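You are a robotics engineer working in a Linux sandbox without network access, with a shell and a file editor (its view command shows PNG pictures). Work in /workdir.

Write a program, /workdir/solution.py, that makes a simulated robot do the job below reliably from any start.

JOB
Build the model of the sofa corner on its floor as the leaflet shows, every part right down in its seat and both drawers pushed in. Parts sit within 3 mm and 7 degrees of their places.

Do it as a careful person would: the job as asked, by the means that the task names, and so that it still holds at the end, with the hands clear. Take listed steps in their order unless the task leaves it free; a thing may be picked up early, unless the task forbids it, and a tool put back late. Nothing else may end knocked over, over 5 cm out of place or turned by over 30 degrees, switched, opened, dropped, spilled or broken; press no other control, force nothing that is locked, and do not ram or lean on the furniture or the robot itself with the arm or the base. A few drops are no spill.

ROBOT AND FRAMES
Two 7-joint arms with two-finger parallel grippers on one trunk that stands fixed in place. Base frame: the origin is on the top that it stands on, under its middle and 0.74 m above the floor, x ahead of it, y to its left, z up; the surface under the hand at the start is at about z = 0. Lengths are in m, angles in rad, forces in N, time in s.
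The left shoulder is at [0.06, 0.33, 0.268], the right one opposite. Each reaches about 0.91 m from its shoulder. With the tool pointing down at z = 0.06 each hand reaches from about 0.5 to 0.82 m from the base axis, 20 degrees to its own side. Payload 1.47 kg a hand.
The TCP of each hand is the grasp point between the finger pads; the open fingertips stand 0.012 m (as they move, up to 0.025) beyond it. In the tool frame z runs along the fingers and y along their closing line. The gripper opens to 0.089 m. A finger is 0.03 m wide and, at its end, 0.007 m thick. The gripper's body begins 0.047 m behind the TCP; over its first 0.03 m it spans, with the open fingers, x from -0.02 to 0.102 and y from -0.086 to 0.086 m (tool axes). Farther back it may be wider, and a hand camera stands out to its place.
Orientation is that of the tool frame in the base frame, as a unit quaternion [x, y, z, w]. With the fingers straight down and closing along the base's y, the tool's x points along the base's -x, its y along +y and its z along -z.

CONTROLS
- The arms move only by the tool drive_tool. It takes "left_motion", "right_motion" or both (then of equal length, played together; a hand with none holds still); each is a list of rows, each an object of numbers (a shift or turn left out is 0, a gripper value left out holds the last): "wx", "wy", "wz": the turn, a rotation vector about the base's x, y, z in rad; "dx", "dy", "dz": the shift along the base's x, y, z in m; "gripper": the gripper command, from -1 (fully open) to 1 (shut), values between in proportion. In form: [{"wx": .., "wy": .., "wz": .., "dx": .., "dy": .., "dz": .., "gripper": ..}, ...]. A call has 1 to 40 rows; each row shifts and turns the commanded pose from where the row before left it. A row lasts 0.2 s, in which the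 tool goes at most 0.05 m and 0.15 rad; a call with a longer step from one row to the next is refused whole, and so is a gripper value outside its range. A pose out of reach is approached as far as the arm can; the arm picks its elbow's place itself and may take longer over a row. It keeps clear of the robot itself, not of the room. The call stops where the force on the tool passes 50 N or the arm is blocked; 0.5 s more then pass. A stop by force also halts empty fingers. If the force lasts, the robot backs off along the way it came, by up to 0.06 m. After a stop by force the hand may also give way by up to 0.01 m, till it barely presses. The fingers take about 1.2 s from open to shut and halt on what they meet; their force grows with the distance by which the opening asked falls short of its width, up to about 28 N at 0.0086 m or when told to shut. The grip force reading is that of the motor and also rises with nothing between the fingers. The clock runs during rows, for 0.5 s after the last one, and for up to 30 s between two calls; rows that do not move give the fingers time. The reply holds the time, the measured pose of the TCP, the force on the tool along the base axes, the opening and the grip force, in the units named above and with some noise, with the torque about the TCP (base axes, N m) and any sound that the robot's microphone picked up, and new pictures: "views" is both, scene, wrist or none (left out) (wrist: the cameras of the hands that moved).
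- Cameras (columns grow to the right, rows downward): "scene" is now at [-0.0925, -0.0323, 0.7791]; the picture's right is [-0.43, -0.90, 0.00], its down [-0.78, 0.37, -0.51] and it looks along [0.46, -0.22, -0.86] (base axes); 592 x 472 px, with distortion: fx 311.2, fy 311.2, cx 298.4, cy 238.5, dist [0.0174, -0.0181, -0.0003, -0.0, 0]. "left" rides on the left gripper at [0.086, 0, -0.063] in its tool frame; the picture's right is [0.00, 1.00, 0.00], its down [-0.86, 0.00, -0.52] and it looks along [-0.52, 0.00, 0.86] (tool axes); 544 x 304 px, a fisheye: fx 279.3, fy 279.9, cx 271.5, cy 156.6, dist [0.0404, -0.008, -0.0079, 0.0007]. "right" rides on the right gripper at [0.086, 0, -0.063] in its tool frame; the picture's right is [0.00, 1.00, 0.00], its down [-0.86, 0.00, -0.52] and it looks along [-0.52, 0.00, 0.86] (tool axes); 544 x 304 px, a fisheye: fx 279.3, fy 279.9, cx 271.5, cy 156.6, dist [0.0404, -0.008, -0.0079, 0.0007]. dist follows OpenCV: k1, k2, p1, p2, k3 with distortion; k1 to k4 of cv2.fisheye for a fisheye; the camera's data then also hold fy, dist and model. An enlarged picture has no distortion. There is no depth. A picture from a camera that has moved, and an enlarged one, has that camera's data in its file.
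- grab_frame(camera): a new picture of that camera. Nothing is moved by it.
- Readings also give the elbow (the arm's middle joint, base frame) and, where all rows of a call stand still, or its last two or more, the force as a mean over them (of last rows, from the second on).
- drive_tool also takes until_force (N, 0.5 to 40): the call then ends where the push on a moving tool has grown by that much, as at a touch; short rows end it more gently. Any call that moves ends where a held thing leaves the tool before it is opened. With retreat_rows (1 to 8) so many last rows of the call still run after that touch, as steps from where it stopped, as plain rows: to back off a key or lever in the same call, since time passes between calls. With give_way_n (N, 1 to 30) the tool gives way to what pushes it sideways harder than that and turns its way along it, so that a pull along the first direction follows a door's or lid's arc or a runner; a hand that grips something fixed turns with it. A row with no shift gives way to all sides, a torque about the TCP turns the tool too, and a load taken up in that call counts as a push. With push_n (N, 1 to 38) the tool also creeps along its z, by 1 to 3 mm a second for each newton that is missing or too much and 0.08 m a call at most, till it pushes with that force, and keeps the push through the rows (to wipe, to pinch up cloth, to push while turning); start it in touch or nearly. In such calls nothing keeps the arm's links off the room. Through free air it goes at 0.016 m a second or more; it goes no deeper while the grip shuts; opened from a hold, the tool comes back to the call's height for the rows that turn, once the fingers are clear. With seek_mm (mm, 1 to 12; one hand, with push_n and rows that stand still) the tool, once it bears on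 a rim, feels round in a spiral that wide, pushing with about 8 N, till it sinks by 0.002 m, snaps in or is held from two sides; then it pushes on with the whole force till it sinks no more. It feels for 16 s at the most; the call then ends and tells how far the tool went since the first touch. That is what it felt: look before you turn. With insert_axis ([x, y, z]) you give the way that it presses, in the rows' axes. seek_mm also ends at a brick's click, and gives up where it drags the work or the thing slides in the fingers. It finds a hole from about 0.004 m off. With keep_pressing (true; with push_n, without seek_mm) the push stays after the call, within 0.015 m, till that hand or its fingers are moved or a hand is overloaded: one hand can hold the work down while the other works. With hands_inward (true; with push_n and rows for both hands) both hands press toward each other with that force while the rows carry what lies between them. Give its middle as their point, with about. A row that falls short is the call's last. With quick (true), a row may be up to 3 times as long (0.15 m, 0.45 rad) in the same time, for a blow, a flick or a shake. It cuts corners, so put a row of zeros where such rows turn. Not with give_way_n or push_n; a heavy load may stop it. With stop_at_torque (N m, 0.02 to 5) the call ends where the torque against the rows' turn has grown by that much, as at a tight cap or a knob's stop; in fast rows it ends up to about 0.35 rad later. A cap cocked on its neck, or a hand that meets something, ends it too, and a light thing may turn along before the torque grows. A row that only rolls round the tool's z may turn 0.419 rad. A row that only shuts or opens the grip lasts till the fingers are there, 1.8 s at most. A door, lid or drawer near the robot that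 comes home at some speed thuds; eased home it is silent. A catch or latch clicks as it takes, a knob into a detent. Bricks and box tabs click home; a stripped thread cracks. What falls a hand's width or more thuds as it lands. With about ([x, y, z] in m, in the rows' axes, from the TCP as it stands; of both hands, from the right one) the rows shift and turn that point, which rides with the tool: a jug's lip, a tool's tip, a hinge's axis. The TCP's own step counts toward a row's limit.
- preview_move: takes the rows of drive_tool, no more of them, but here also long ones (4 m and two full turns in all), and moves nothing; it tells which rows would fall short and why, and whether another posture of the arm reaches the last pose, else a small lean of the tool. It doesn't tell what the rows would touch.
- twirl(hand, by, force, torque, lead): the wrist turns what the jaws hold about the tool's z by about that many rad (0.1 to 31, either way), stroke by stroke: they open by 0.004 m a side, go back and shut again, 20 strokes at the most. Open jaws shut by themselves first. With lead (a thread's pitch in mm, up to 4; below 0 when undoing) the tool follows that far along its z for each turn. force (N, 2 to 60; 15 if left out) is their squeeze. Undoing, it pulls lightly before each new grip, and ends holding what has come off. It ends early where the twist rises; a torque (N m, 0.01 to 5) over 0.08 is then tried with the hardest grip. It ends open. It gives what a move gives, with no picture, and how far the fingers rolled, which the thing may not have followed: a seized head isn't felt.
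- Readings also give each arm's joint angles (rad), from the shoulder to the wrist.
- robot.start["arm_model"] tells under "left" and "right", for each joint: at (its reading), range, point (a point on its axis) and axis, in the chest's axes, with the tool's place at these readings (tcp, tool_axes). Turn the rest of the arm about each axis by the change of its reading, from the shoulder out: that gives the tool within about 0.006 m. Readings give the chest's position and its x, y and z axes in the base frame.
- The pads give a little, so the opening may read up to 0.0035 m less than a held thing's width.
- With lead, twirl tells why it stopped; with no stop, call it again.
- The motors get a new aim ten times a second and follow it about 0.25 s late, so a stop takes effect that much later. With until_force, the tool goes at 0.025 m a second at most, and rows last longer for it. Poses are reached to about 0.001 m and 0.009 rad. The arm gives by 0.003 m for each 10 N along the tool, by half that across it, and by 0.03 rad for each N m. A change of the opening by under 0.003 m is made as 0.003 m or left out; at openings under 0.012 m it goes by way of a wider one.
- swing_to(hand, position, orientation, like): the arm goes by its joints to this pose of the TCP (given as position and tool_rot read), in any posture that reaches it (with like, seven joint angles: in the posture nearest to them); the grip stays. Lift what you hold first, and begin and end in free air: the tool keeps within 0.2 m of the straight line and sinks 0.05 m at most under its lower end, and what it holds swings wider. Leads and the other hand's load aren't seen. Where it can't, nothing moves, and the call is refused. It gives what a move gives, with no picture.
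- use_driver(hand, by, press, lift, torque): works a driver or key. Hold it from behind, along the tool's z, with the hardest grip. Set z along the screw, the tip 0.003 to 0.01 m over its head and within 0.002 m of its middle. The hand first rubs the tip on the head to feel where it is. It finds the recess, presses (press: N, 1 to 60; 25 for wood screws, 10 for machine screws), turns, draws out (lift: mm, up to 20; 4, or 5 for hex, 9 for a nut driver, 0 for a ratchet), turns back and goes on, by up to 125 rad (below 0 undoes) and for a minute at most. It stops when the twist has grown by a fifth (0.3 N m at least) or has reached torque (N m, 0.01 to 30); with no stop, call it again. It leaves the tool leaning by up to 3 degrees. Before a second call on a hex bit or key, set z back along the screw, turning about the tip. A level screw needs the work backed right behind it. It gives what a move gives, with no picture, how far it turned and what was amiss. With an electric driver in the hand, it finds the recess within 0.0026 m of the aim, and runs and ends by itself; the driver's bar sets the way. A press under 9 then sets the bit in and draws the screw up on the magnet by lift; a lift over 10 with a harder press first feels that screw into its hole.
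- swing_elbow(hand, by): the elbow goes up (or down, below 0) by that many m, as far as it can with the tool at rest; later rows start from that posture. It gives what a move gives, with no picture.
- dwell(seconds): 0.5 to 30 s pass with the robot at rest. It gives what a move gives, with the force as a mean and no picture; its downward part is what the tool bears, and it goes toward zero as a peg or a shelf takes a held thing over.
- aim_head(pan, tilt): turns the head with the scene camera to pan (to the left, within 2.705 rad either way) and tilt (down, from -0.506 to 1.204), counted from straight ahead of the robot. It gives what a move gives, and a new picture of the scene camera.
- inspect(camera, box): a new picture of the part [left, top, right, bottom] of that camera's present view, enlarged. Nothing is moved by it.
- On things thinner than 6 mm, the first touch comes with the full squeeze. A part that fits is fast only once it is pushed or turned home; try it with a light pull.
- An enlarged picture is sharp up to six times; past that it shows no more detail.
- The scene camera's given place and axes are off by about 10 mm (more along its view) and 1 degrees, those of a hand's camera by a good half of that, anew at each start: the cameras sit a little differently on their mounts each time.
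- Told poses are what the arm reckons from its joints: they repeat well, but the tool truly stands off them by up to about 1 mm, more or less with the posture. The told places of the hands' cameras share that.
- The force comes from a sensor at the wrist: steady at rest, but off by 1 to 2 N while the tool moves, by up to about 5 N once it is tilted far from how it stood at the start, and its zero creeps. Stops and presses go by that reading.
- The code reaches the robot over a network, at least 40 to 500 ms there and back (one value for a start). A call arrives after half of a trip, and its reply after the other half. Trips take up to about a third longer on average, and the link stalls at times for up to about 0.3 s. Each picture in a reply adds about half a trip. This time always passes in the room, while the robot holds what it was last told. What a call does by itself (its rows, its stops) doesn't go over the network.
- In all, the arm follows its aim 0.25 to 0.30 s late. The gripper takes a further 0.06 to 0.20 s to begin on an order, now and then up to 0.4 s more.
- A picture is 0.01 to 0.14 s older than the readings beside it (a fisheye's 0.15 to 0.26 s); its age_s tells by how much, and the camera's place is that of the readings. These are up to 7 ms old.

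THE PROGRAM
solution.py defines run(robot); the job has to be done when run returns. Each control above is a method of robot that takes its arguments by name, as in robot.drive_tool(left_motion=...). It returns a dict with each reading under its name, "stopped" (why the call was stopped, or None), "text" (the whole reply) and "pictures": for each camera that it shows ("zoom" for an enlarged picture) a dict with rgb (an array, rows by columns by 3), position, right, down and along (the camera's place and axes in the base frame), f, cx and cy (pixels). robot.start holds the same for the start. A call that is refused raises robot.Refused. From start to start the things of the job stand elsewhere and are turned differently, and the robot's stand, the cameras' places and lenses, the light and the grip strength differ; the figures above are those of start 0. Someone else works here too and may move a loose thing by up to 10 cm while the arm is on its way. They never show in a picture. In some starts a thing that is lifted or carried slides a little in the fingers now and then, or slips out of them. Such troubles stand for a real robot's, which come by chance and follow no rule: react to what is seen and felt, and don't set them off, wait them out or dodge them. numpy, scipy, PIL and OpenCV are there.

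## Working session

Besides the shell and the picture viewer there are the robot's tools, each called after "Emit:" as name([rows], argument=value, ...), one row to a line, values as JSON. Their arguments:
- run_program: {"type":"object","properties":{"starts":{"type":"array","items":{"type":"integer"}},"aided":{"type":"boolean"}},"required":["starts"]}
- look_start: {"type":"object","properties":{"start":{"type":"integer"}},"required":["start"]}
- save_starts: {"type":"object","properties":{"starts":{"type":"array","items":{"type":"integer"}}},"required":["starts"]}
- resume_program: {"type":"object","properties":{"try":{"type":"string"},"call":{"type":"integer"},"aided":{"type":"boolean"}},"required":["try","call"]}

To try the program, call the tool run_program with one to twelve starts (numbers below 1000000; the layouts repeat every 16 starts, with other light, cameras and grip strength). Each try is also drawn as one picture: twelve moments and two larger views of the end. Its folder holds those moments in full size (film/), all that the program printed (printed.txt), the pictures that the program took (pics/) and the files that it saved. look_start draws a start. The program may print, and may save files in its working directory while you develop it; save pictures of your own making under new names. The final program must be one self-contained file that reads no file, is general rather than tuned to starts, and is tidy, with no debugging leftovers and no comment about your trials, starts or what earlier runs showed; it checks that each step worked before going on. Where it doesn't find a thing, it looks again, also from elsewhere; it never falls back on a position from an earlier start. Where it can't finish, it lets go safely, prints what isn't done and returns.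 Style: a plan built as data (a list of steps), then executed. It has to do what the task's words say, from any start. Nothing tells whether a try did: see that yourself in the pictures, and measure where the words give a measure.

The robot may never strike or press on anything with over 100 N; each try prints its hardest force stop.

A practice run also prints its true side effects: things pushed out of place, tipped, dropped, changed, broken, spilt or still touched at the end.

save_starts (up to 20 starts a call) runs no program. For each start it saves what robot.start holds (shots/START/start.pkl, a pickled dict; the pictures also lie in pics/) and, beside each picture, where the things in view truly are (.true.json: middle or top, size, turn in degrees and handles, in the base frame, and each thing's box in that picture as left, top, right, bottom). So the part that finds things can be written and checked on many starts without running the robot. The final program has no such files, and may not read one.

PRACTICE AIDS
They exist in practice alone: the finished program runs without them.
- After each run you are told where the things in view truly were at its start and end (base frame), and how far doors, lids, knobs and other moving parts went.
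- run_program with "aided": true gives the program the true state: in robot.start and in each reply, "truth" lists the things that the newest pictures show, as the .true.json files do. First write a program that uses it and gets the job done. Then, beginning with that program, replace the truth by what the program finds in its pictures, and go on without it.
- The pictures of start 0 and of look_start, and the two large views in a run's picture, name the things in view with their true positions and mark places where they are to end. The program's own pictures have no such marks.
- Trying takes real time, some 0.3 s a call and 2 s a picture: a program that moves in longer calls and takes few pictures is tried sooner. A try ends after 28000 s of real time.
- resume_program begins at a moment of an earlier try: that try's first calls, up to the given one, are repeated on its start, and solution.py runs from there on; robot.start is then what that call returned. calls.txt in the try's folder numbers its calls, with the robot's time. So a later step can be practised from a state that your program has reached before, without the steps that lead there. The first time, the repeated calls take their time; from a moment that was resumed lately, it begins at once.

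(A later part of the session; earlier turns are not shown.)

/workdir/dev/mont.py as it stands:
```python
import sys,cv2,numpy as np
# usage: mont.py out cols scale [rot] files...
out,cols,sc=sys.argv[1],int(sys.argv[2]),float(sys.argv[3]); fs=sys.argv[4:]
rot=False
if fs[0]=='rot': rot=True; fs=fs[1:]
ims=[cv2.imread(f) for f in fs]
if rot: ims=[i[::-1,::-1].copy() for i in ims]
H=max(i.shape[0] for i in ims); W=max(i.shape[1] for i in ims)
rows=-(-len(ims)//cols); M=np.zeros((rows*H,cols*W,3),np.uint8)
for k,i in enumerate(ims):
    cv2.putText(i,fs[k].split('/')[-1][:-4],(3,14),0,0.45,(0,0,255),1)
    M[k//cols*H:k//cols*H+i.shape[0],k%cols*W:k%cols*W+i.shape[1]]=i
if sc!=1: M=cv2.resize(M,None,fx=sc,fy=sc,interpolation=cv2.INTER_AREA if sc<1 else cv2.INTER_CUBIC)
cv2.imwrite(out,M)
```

```bash
cd /workdir; awk '/== lamp stand/,/== sideboard/' runs/030_start0/log.txt | cut -c1-220 | head -30; echo; awk '/== right drawer/,/^review/' runs/030_start0/log.txt | cut -c1-200 | head -70
```

```text
== lamp stand t 1101.00 722
carry R from [ 374. -649.   56.] w12 t-0/-0 m9/9 h[0, 0, 82] so22
look lamp stand [-0.05 -0.99  0.  ] -0.00 0.94 1.00
grip 12.00 11.80 [ 0.45 -0.6   0.  ] 0.00 0.71 0.88
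DROP lamp stand across 24 tilt 22
slip 41.60 None [ 386.94 -272.74  191.99]
TROUBLE the lamp stand slipped out of the fingers
== lamp stand t 1127.60 738
found lamp stand [ 459.23 -277.58   40.75] [ 0.    0.99 -0.11] 84.64 ([0.04, 0.44], 0.68)
== lamp stand t 1160.90 750
detour R from [ 459. -278.   41.] w32 t-6/-6 m9/9 h[0, 6, 7] so18 to [400.    64.35  16.97] [-0.   -0.99 -0.11]
faint lamp stand [ 459. -278.   41.] [0.22]
look lamp stand [3.59 2.38 0.  ] 0.40 0.49 0.90
TROUBLE the lamp stand is not where it was seen
== lamp stand t 1197.60 791
== lamp stand t 1368.10 879
GAVEUP lamp stand no lamp stand is to be seen
== sideboard t 1508.20 949

== right drawer t 1608.50 1006
detour R from [ 628. -586.   10.] w43 t-0/-0 m9/9 h[0, 14, 4] so14 to [ 310. -570.    0.] [0. 0. 1.]
look drawer [-0.89  0.53  0.  ] -1.28 0.75 1.00
grip 42.80 42.80 [ 0.12  0.66 -0.  ] -0.19 0.51 0.62
DROP drawer lift tilt 23
slip 72.80 None [ 632.55 -587.69   79.72]
TROUBLE the drawer slipped out of the fingers
== right drawer t 1634.70 1020
== right drawer t 1815.80 1146
rivals drawer [([0.0, 0.0, 1.0], np.float64(0.167)), ([0.0, 0.0, 1.0], np.float64(-0.086))]
found drawer [ 638.81 -581.85   39.85] [0. 0. 1.] 38.18 ([0.62], 0.9)
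detour R from [ 639. -582.   40.] w43 t-15/-15 m5/9 h[0, 14, 8] so14 to [ 310. -570.    0.] [0. 0. 1.]
look drawer [ 5.21 -1.22  0.  ] -2.29 0.33 1.00
TROUBLE the drawer is not where it was seen
== right drawer t 1980.70 1238
== right drawer t 2166.30 1368
found drawer [ 638.52 -581.23   39.85] [0. 0. 1.] 32.92 ([0.62], 0.85)
detour R from [ 639. -581.   40.] w43 t30/30 m9/9 h[0, 13, 12] so14 to [ 310. -570.    0.] [0. 0. 1.]
faint drawer [ 639. -581.   40.] [-0.13]
TROUBLE the drawer has been moved
== right drawer t 2337.70 1469
rivals drawer [([0.0, 0.0, 1.0], np.float64(0.62)), ([0.0, 0.0, 1.0], np.float64(-0.013))]
found drawer [ 661.49 -591.38   21.4 ] [-1.  0.  0.] 125.02 ([0.54, 0.38, 0.37], 0.52)
== right drawer t 2521.10 1579
TROUBLE the drawer can't be taken as it was seen
== right drawer t 2521.10 1594
found drawer [ 657.4  -609.87   24.  ] [ 0. -1.  0.] -71.69 ([0.45], 0.54)
== right drawer t 2673.60 1680
doubt drawer 0.12 12.24 True
detour R from [ 657. -610.   24.] w43 t-30/-30 m9/9 h[0, 12, 8] so14 to [ 310.   -560.15   24.  ] [ 0. -1.  0.]
look drawer [-4.09  4.66  0.  ] 15.11 0.35 1.00
TROUBLE the drawer is not where it was seen
== right drawer t 2704.20 1702
found drawer [ 640.72 -623.62   39.85] [0. 0. 1.] 121.81 ([0.41], 0.67)
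== right drawer t 2840.40 1785
doubt drawer 0.23 0.02 True
detour R from [ 641. -624.   40.] w43 t-15/-15 m9/9 h[0, 6, 8] so14 to [ 310. -570.    0.] [0. 0. 1.]
look drawer [6.5  3.08 0.  ] 1.05 0.45 1.00
TROUBLE the drawer is not where it was seen
== right drawer t 2864.70 1797
rivals drawer [([0.0, 0.0, 1.0], np.float64(0.507)), ([0.0, 0.0, 1.0], np.float64(-0.079))]
rivals drawer [([0.0, 0.0, 1.0], np.float64(0.759)), ([0.0, 0.0, 1.0], np.float64(-0.041))]
found drawer [ 659.72 -608.36   22.89] [-0.99 -0.04 -0.12] 32.16 ([0.45, 0.33, 0.25, 0.3], 0.56)
== right drawer t 3055.90 1901
TROUBLE the drawer can't be taken as it was seen
== right drawer t 3055.90 1910
found drawer [ 661.77 -607.41   20.8 ] [ 0.98 -0.03  0.2 ] 36.97 ([0.41, 0.32], 0.56)
== right drawer t 3212.40 1986
doubt drawer 0.26 0.23 False
TROUBLE the drawer can't be taken as it was seen
== right drawer t 3224.80 2001
found drawer [ 632.53 -629.05   39.85] [0. 0. 1.] -57.68 ([0.43], 0.55)
== right drawer t 3369.60 2067
doubt drawer 0.03 -177.51 True
carry R from [ 633. -629.   40.] w12 t-0/-0 m9/9 h[0, -30, 1] so47
look drawer [5.51 0.8  0.  ] 2.48 0.30 0.74
TROUBLE the drawer is not where it was seen
== right drawer t 3413.80 2080
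rivals drawer [([0.0, 0.0, 1.0], np.float64(0.652)), ([0.0, 0.0, 1.0], np.float64(-0.083))]
found drawer [ 659.45 -594.59   21.73] [ 0.99  0.04 -0.13] 126.79 ([0.34, 0.37, 0.51], 0.51)
== right drawer t 3597.40 2161
doubt drawer 0.12 -1.96 True
TROUBLE the drawer can't be taken as it was seen
== right drawer t 3609.90 2179
GAVEUP right drawer the right drawer could not be put in its seat
== window t 3798.40 2285
carry R from [ 450. -586.   76.] w12 t-0/-0 m9/9 h[0, 0, 121] so22
look window [-0.03 -0.01  0.  ] -0.11 1.00 0.57
grip 12.00 12.00 [-0.    0.53 -0.  ] -0.05 0.99 0.43
held window still [-0.    0.1   0.    0.08 -0.02  2.57] 0.51 moved [ 0.    0.    0.45 -0.12 81.42 -7.64] 0.76
```

```bash
cd /workdir; rm -f pics/m.png; python dev/mont.py pics/m.png 3 0.8 $(ls runs/030_start0/s*againlampstand*.jpg | head -3)  $(ls runs/030_start0/s*againdrawer*.jpg | head -3) $(ls runs/030_start0/s*_look_drawer*.jpg | sed -n 3,5p)
```

```text
(no output)
```

View /workdir/pics/m.png

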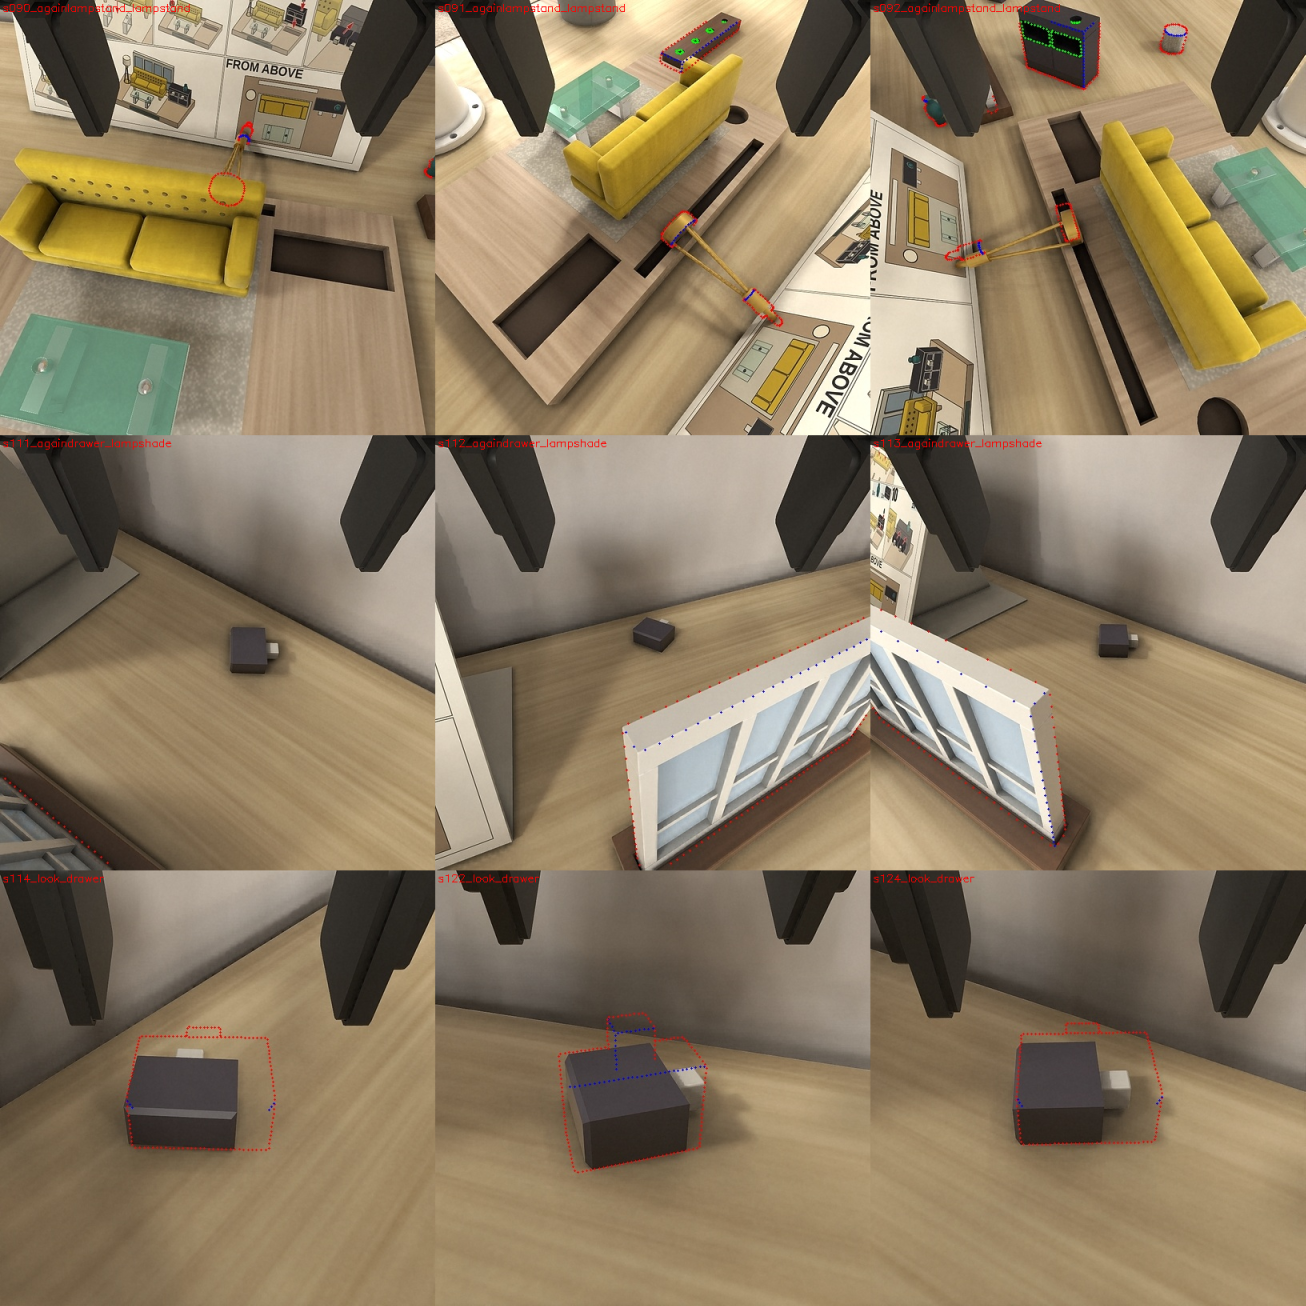

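```bash
cd /workdir; awk '/== right armrest/,/== left trestle/' runs/030_start4/log.txt | cut -c1-200 | head -8; awk '/== lampshade/,/== sideboard/' runs/030_start4/log.txt | cut -c1-200 | head -20; echo ---- 13; awk '/== left armrest/,/== left trestle/' runs/030_start13/log.txt | grep -v "^floor\|^carrier\|^held\|^rivals" | cut -c1-170 | head -60;  awk '/== right drawer/,/== window/' runs/030_start13/log.txt | cut -c1-200 | head -20; grep -h preview runs/030*/log.txt | cut -c1-330 | head
```

```text
== right armrest t 799.10 529
TROUBLE the armrest can't be taken as it was seen
== right armrest t 799.10 545
rivals armrest [([0.0, 0.0, 1.0], np.float64(0.238)), ([-0.0, 0.0, -1.0], np.float64(0.352))]
rivals armrest [([-0.0, 0.0, -1.0], np.float64(0.352)), ([0.0, 0.0, 1.0], np.float64(0.234))]
found armrest [433.62  30.02  16.1 ] [-0.  0. -1.] 0.00 ([0.76, 0.69, 0.74], 0.89)
== right armrest t 845.70 570
rivals armrest [([-0.0, 0.0, -1.0], np.float64(0.379)), ([0.0, 0.0, 1.0], np.float64(0.27))]
== lampshade t 1680.30 1079
carry R from [ 362. -445.   14.] w36 t-0/-0 m9/9 h[0, 0, 5] so24
look lampshade [-0.94 -0.94  0.  ] -0.00 0.94 1.00
grip 34.30 35.50 [-0.34 -0.16 -0.  ] 0.00 0.93 0.68
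DROP lampshade lift tilt 28
slip 65.30 None [ 359.79 -452.42  102.68]
TROUBLE the lampshade slipped out of the fingers
== lampshade t 1707.30 1093
== lampshade t 1916.70 1230
GAVEUP lampshade no lampshade is to be seen
== sideboard t 2101.40 1346
---- 13
== left armrest t 722.00 496
carry L from [511.  97.  16.] w17 t-0/-0 m9/9 h[0, 0, 19] so56
look armrest [0.36 0.43 0.  ] 0.65 0.99 1.00
grip 16.80 16.90 [ 0.31  0.64 -0.  ] -0.08 0.99 0.58
DROP armrest across 24 tilt 20
slip 46.80 None [379.83 -14.17 166.28]
TROUBLE the armrest slipped out of the fingers
== left armrest t 741.00 507
found armrest [368.3   11.01  38.45] [-1.  0.  0.] 102.24 ([0.87, 0.77, 0.87], 0.99)
== left armrest t 771.00 522
doubt armrest 0.80 0.28 True
carry R from [ 31. 192.  16.] w17 t-0/-0 m9/9 h[0, 4, 19] so56
look armrest [ 0.44 -1.87  0.  ] 0.46 0.99 1.00
grip 17.20 16.90 [ 0.45  0.72 -0.  ] -0.20 0.99 0.62
insert True short -0.10 off [ 0.81  0.67 -0.1  -3.78  0.61 -4.  ] [-0.1  0.9  0.6]
after [-0.16 -0.59 -0.31  0.06 -0.53 -4.  ] 0.99 0.58
== right armrest t 845.50 556
detour R from [368.  11.  38.] w41 t-30/60 m9/9 h[-3, 0, 18] so14 to [430. 150.   0.] [0. 0. 1.]
faint lamp stand [ 593. -509.   56.] [0.08]
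faint lampshade [ 533. -481.   14.] [0.21]
look armrest [0.55 1.67 0.  ] -0.15 0.99 1.00
grip 41.00 40.80 [ 0.84  0.49 -0.48] -0.87 0.93 0.84
DROP armrest lift tilt 34
slip 71.00 None [355.71  18.22 147.06]
TROUBLE the armrest slipped out of the fingers
== right armrest t 879.90 587
found armrest [455.37  93.98   8.45] [-1.  0.  0.] 161.62 ([0.78, 0.85, 0.84], 0.84)
== right armrest t 909.20 606
doubt armrest 0.79 0.35 True
detour R from [455.  93.   8.] w41 t-30/60 m9/9 h[-3, 0, 18] so14 to [550. 180.   0.] [0. 0. 1.]
look armrest [-0.21  1.85  0.  ] -0.66 0.98 1.00
grip 41.30 40.80 [-0.74  0.39  0.43] 0.79 0.94 0.85
set down [-0.48  0.14  0.01  1.53  0.62 -1.59]
== right armrest t 991.00 652
carry L from [550. 180.  16.] w17 t-0/-0 m9/9 h[0, 0, 19] so56
look armrest [-0.14 -0.49  0.  ] -0.29 0.99 1.00
grip 16.80 16.90 [ 0.32 -0.99  0.  ] -0.22 0.99 0.58
insert True short 6.92 off [-0.57  0.18  6.92 -3.6   6.39 -0.28] [-1.3  0.   0.5]
insert True short 7.58 off [-0.1   0.11  7.58  2.01  2.55  3.32] [-2.  -0.2  0.9]
insert True short 10.22 off [-0.09 -0.38 10.22 -0.03 -3.38  4.03] [-1.7 -0.2  0.3]
seek [-3.59 -0.88  8.02 -2.65 -3.41 17.93] None  [0.0631, -0.3531, 0.5649]|left joints allow a turn about the tool's z of: [4.712, -1.92]|the left tool went since the fir
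insert True short 9.77 off [-1.59 -0.26  9.77  0.13  0.8  -4.28] [-1.4 -0.2  1. ]
seek [-0.29 -2.86  9.27  2.22 -1.19 -6.19] None : [0.0631, -0.3531, 0.5649]|left joints allow a turn about the tool's z of: [4.712, -1.92]|the left tool went since the fi
TROUBLE the left hand can't seat the armrest that way
== right armrest t 1073.00 727
set down [ 1.56  0.2   5.69 16.52 -3.11  0.11]
doubt armrest 0.82 -0.17 False
carry L from [551. 183.  16.] w17 t-0/-0 m9/9 h[0, 0, 19] so56
look armrest [ 0.25 -0.25 -0.  ] 0.35 0.99 1.00
grip 17.20 16.90 [ 0.01 -0.33 -0.  ] -0.15 0.99 0.58
insert True short 8.89 off [ 0.21 -0.36  8.89 -1.77  4.22  2.67] [0.  0.3 0.6]
insert True short 9.26 off [-0.48 -0.48  9.26  0.05  0.04 -3.  ] [ 0.  -0.2  1.1]
insert True short 8.91 off [-0.11 -0.31  8.91 -0.21 -0.18 -2.69] [-0.1  0.   1.2]
seek [-1.61 -0.51  7.71 -6.21 -2.18 -6.69] None : [0.0631, -0.353, 0.5651]|left joints allow a turn about the tool's z of: [1.571, -5.585]|the left tool went since the fi
insert True short 7.72 off [ 0.37 -0.33  7.72 -0.09  5.8  -2.99] [0.7 0.1 0.5]
seek [-0.23 -1.23  0.12  1.93 -4.2  -3.01] stopped in row 2 (left hand): it sank and bears again, or is held from two sides; the commanded pose is now the measured one  f
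after [-0.06  0.47  0.1   0.29 -8.41 -8.23] 0.55 1.00
== left trestle t 1172.00 782
== right drawer t 2065.70 1270
carry R from [ 391. -589.   10.] w12 t-0/-0 m9/9 h[0, -30, 3] so47
look drawer [-0.64 -0.72  0.  ] 0.46 0.91 0.77
grip 12.10 12.00 [-0.52 -1.83  0.  ] 1.04 0.56 0.25
DROP drawer lift tilt 21
slip 42.10 None [ 384.79 -597.31   79.24]
TROUBLE the drawer slipped out of the fingers
== right drawer t 2088.90 1280
== right drawer t 2255.60 1398
GAVEUP right drawer no drawer is to be seen
== window t 2399.00 1503
preview left hand would fall short: row 1 (row 1: the arm is stretched; short by 0.018 m and 0.0 rad; no clear posture reaches the last pose from here; it does with the tool turned by [-0.14, -0.227, 0.0] rad about the base axes)
preview left hand would fall short: row 1 (row 1: the arm is stretched; short by 0.003 m and 0.0 rad; no clear posture reaches the last pose from here; it does with the tool turned by [-0.175, -0.192, 0.0] rad about the base axes)
preview left hand would fall short: row 31, 32, 33, 34, 35, 36 (row 31: the arm would meet the other arm; short by 0.022 m and 0.0 rad; another posture of the arm reaches the last pose)
preview left hand would fall short: row 32, 33, 34, 35, 36 (row 32: the arm would meet the other arm; short by 0.047 m and 0.0 rad; another posture of the arm reaches the last pose)
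preview left hand would fall short: row 31, 32, 33, 34, 35, 36 (row 31: the arm would meet the other arm; short by 0.022 m and 0.0 rad; another posture of the arm reaches the last pose)
preview left hand would fall short: row 32, 33, 34, 35, 36 (row 32: the arm would meet the other arm; short by 0.031 m and 0.0 rad; another posture of the arm reaches the last pose)
preview right hand would fall short: row 31, 32, 33, 34, 35, 36 (row 31: the arm would meet the other arm; short by 0.04 m and 0.0 rad; another posture of the arm reaches the last pose)
preview right hand would fall short: row 31, 32, 33, 34, 35, 36 (row 31: the arm would meet the other arm; short by 0.04 m and 0.0 rad; another posture of the arm reaches the last pose)
preview right hand would fall short: row 30, 31, 32, 33, 34, 35, 36 (row 30: the arm would meet the other arm; short by 0.007 m and 0.0 rad; another posture of the arm reaches the last pose)
preview right hand would fall short: row 31, 32, 33, 34, 35, 36 (row 31: the arm would meet the other arm; short by 0.02 m and 0.0 rad; another posture of the arm reaches the last pose)
```

```bash
cd /workdir; rm -f pics/m.png; python dev/mont.py pics/m.png 4 0.6 $(ls runs/030_start4/s*againarmrest*.jpg | sed -n 4,5p)  $(ls runs/030_start4/s*againlampshade*.jpg | head -2) $(ls runs/030_start13/s*againarmrest*.jpg | sed -n 1,2p) $(ls runs/030_start13/s*againdrawer*.jpg | sed -n 1,2p) $(ls runs/030_start13/s*_{seat,after}_armrest*.jpg | sort | sed -n '1,3p;8p') 
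```

```text
(no output)
```

View /workdir/pics/m.png

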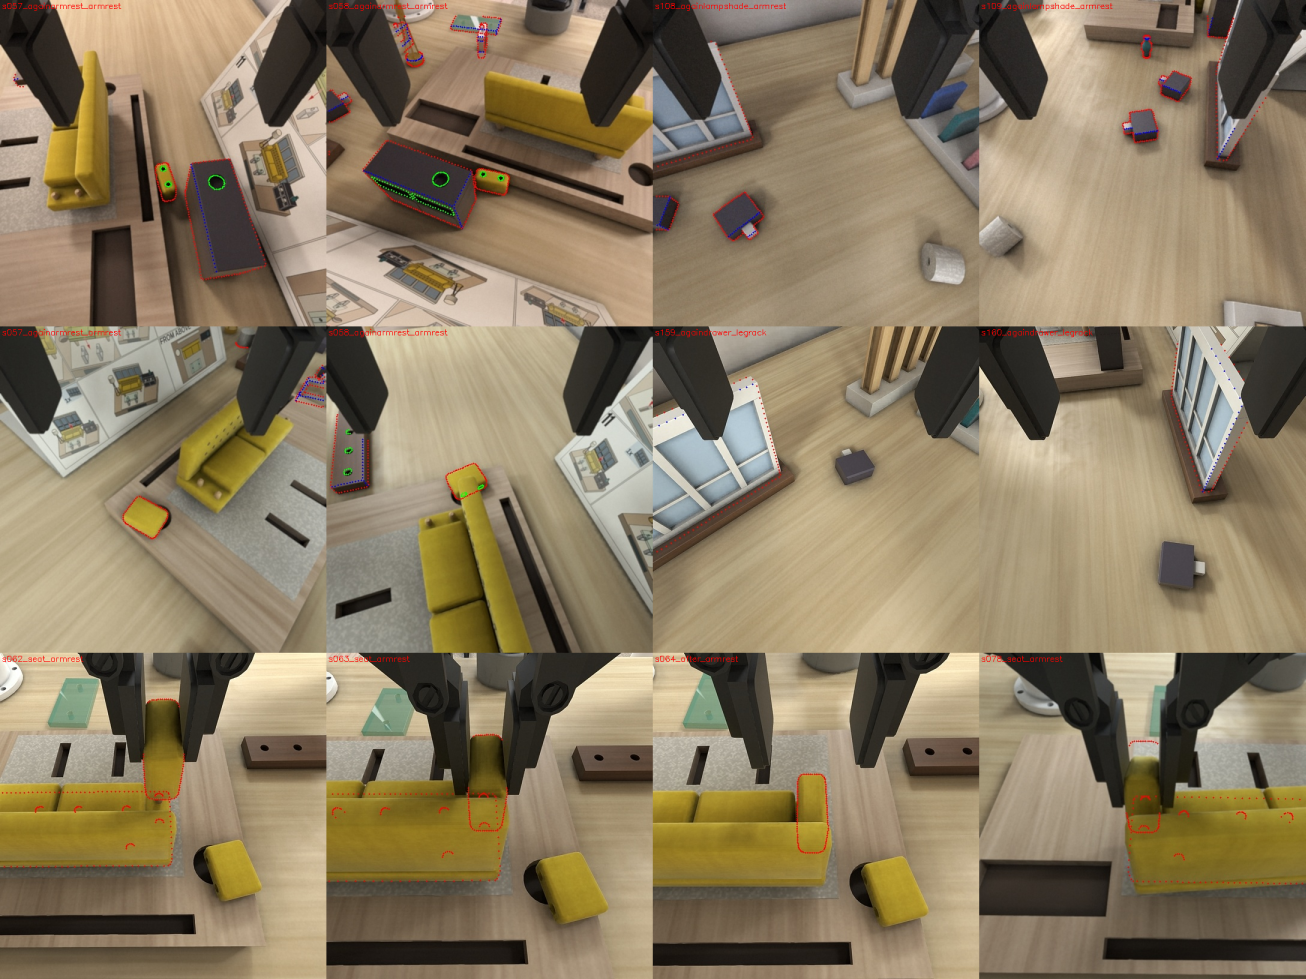

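```bash
cd /workdir; awk '/== right armrest t 991/,/== right armrest t 1073/' runs/030_start13/log.txt | cut -c1-170 | head -12; echo --- 14; awk '/== front left leg/,/== left trestle/' runs/030_start14/log.txt | grep -v "^floor\|^carrier\|^rivals" | cut -c1-150 | head -90
```

```text
== right armrest t 991.00 652
carry L from [550. 180.  16.] w17 t-0/-0 m9/9 h[0, 0, 19] so56
look armrest [-0.14 -0.49  0.  ] -0.29 0.99 1.00
grip 16.80 16.90 [ 0.32 -0.99  0.  ] -0.22 0.99 0.58
held armrest still [-0.11 -0.18 -0.01  0.32 -0.49 -0.5 ] 0.80 moved [ -0.15   0.01   1.78  -0.65 -75.54   1.2 ] 0.98
floor [ 1.3  -0.45 -0.06  0.21 -0.89  3.68] [0.15 0.11 0.24] 0.90 0.57
carrier [ 0.03 -0.02  0.   -0.   -0.1  -8.33] [0.38 0.2  0.4 ] 0.97 0.29
held armrest still [ 0.03 -0.02 -0.01 -0.07  0.19  0.55] 0.92 moved [ 0.02 -0.06 -0.26  0.26 14.11  0.05] 0.92
floor [ 1.57 -0.66 -0.24  0.3  -0.91  2.81] [0.15 0.11 0.24] 0.93 0.58
carrier [ 0.44  0.25  0.   -0.01 -0.09 -7.84] [0.56 0.19 0.4 ] 0.99 0.28
insert True short 6.92 off [-0.57  0.18  6.92 -3.6   6.39 -0.28] [-1.3  0.   0.5]
held armrest still [-0.04 -0.01 -0.06  0.01 -0.38  0.02] 0.64 moved [-0.   -0.01 -0.12  0.02 -0.93  0.05] 0.64
--- 14
== front left leg t 369.20 280
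carry R from [ 478. -163.   20.] w13 t-0/-0 m9/9 h[0, 0, 18] so22
look leg [ 0.67 -0.41  0.  ] 0.00 0.87 1.00
grip 12.90 13.00 [-0.16  0.07 -0.  ] 0.00 0.88 0.67
DROP leg lift tilt 9
slip 42.50 None [ 480.88 -162.28  126.98]
TROUBLE the leg slipped out of the fingers
== front left leg t 396.10 298
found leg [ 453.33 -143.1     6.23] [-0.    0.99  0.11] -176.66 ([0.56, 0.48, 0.4], 0.77)
== front left leg t 429.20 315
carry R from [ 332. -224.   36.] w13 t53/-30 m3/9 h[0, 9, 22] so22
look leg [-0.25 -0.3   0.  ] 0.29 0.96 1.00
grip 12.50 13.00 [-0.2   0.16 -0.27] 0.09 0.90 0.68
held leg still [-0.04 -0.18 -0.01 -0.06 -0.38  1.47] 0.83 moved [ -0.05  -0.09   1.89   0.97 -60.85   1.27] 0.99
insert True short 8.02 off [ 0.85 -0.69  8.02 -8.2   2.36 -5.63] [ 0.1 -0.2  1.6]
held leg still [-0.03 -0.02 -0.01  0.53 -0.5   0.17] 0.96 moved [ -0.02  -0.02   0.39   0.93 -16.55   0.21] 0.93
insert True short 9.48 off [ 0.09  0.56  9.48  3.82 -0.98  3.67] [0.1 0.4 1.6]
held leg still [-0.03 -0.19 -0.02  0.72 -0.47  1.53] 0.86 moved [ -0.02  -0.16   0.32   1.63 -14.     1.99] 0.85
insert True short 9.30 off [ 0.04  0.63  9.3   2.94 -0.41  2.05] [0.2 0.5 1.8]
seek [  0.44  -0.27  -0.7  -17.85 -11.62 -28.03] None ow: [0.0809, -0.2899, 0.5619]|right joints allow a turn about the tool's z of: [3.665, -2.269]|t
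after [-0.28  1.23 -0.34 -2.32  0.6  -0.  ] 0.41 0.73
TROUBLE the leg is not to be seen in its seat
== front left leg t 491.00 350
seen at leg [-0.18 -0.45 -0.02  0.9   0.16 -0.02] 0.31 0.73
found leg [ 325.09 -168.74   36.23] [-0.    0.99  0.11] 13.52 ([0.74, 0.59, 0.68], 0.93)
== front left leg t 526.10 366
detour R from [ 453. -143.    6.] w13 t-23/60 m5/9 h[0, -3, 19] so14 to [ 460. -180.    0.] [0. 0. 1.]
look leg [-0.2   0.38  0.  ] -0.08 0.87 1.00
look armrest [-0.02 -0.67  0.  ] -0.70 0.99 1.00
grip 12.50 13.00 [ 0.89  0.67 -0.38] 0.34 0.85 0.68
held leg still [ 0.05 -0.04  0.05 -0.83 -0.5  -0.38] 0.94 moved [ 0.32 -0.03  0.7  -1.16 -6.98 -0.4 ] 0.93
set down [ 0.89 -0.1   0.7  -3.85 -1.5  -5.23]
== front left leg t 581.90 416
carry R from [ 460. -180.   20.] w13 t-0/-0 m9/9 h[0, 0, 26] so30
look leg [0.53 0.51 0.  ] -0.00 0.90 1.00
grip 12.90 13.00 [ 0.23  0.31 -0.  ] 0.00 0.85 0.69
held leg still [-0.03 -0.09  0.01  0.13 -0.71 -0.02] 0.81 moved [ -0.03   0.03   0.73   1.62 -19.02  -0.03] 0.99
held leg still [-0.    0.04  0.    0.38  0.13 -0.05] 0.89 moved [-0.02  0.04  0.02  0.94  6.5  -0.05] 0.90
insert True short 10.79 off [ 0.12  2.54 10.79  6.17  0.24  1.87] [-1.8  5.9  2.1]
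held leg still [-0.    0.05 -0.    0.06  0.03 -0.  ] 0.40 moved [  0.01  -0.17  -0.29   1.23 115.39  -0.14] 0.57
insert True short 9.39 off [ 0.26 -2.34  9.39 -0.99 -2.69  2.52] [0.2 0.5 1.4]
held leg still [ 0.03 -0.09  0.02  0.5   0.33  0.07] 0.66 moved [  0.02   0.06  -1.2    0.29 171.3   -0.15] 0.77
insert True short 9.15 off [-0.53 -0.09  9.15 -6.85 -0.68 -2.79] [0.3 0.7 1.4]
seek [ 2.17 -1.39  2.95 -5.18  3.81 -0.89] stopped in row 2 (right hand): it sank and bears again, or is held from two sides; the commanded pose is no
held leg still [-0.01 -0.04 -0.02  0.11 -0.    0.08] 0.45 moved [ 0.02  0.1  -4.63  0.28 88.43 -0.33] 0.76
insert True short 8.32 off [ 0.07  0.03  8.32 -2.56 -0.53 -1.44] [-0.6  0.6  1.2]
seek [-2.43 -1.67  0.72 -6.12 11.26 -1.11] stopped in row 2 (right hand): it sank and bears again, or is held from two sides; the commanded pose is no
after [ 0.39  0.69 -0.13 -0.51  0.86  0.  ] 0.36 0.73
TROUBLE the leg is not to be seen in its seat
== front left leg t 647.30 460
seen at leg [ 0.25  0.09  0.29 -3.69  1.29 -0.01] 0.37 0.70
found leg [ 328.4  -132.57   36.23] [-0.    0.99  0.11] -104.39 ([0.62, 0.55, 0.58], 0.95)
== front left leg t 683.40 476
carry R from [ 328. -133.   36.] w13 t53/-30 m3/9 h[0, 9, 22] so30
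look leg [-0.22 -0.14  0.  ] 0.02 0.93 1.00
look leg [-6.94  7.24  0.  ] -7.08 0.21 0.36
grip 12.50 13.00 [-0.11 -0.34 -0.14] 0.95 0.91 0.67
held leg still [-0.03 -0.08 -0.06  0.16 -0.7   0.66] 0.79 moved [ -0.05  -0.01   2.52   0.27 -80.25   0.14] 0.94
held leg still [-0.02 -0.05 -0.03 -0.01 -0.32  0.42] 0.82 moved [ -0.03  -0.03   0.26  -0.06 -14.88   0.41] 0.84
insert True short 8.99 off [ 0.21 -0.07  8.99 -0.4   3.88 -1.72] [-0.6  0.7  2.1]
held leg still [ 0.01 -0.08 -0.    0.15  0.14  0.66] 0.85 moved [ 0.02 -0.04 -1.49 -0.03 98.62  0.47] 0.86
insert True short 9.06 off [ 0.21  0.11  9.06  4.19 -2.55 -1.57] [-0.5  0.3  2. ]
held leg still [ 0.01 -0.   -0.01  0.07  0.08  0.02] 0.78 moved [-0.   -0.08 -0.56  0.23 58.39  0.9 ] 0.78
insert True short 9.16 off [-0.38  0.25  9.16 -0.57  4.41 -0.64] [-0.5  0.3  2.1]
seek [  0.92  -0.35  -5.84  -9.12   2.13 -38.45] stopped in row 2 (right hand): it sank and bears again, or is held from two sides; the commanded pose
after [-1.29  2.11 -0.79 -5.02 -0.85  0.  ] 0.84 0.73
TROUBLE the leg is not to be seen in its seat
== front left leg t 748.20 518
faint leg [ 325. -169.   36.] [-0.05  0.02  0.19]
seen at leg [-1.4   0.77  0.11  0.99 -4.07  0.05] 0.39 0.69
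== front left leg t 939.00 642
detour L from [ 325. -169.   36.] w13 t-23/60 m5/9 h[0, -4, 18] so14 to [430.   0.   0.] [0. 0. 1.]
look leg [9.38 4.2  0.  ] 4.96 0.25 1.00
TROUBLE the leg is not where it was seen
== front left leg t 981.60 673
preview left hand would fall short: row 1 (row 1: the arm is stretched; short by 0.067 m and 0.0 rad; no clear posture reaches the last pose from here
seen at leg [ 0.29 -0.44 -0.94  0.18  2.25 -0.24] 0.50 0.73
found leg [ 308.   -161.15   36.23] [-0.    0.99  0.11] -66.01 ([0.63, 0.6, 0.5], 0.87)
found leg [102.25 -64.82  36.23] [-0.    0.99  0.11] 100.62 ([0.31], 0.62)
== front left leg t 1020.20 691
carry R from [102. -65.  36.] w13 t38/-45 m9/9 h[0, -5, 28] so30
look leg [ 4.28 -3.82  0.  ] 0.21 0.09 1.00
TROUBLE the leg is not where it was seen
== front left leg t 1043.70 706
== front left leg t 1235.20 816
detour R from [ 308. -161.   36.] w13 t-7/-7 m9/9 h[0, -2, 33] so14 to [449.37   0.     4.01] [-0.    0.99  0.11]
look leg [ 1.16 -0.15  0.  ] 0.26 0.71 1.00
TROUBLE the leg is not where it was seen
== front left leg t 1271.20 838
seen at leg [-0.12  0.62 -0.39 -0.99  2.31 -0.07] 0.35 0.73
```

```bash
cd /workdir; rm -f pics/m.png; python dev/mont.py pics/m.png 4 0.6 $(ls runs/030_start13/s0{65,66,67,68,75,76,77,78,79,80}_*.jpg) runs/030_start13/final.jpg runs/030_start14/final.jpg
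```

```text
(no output)
```

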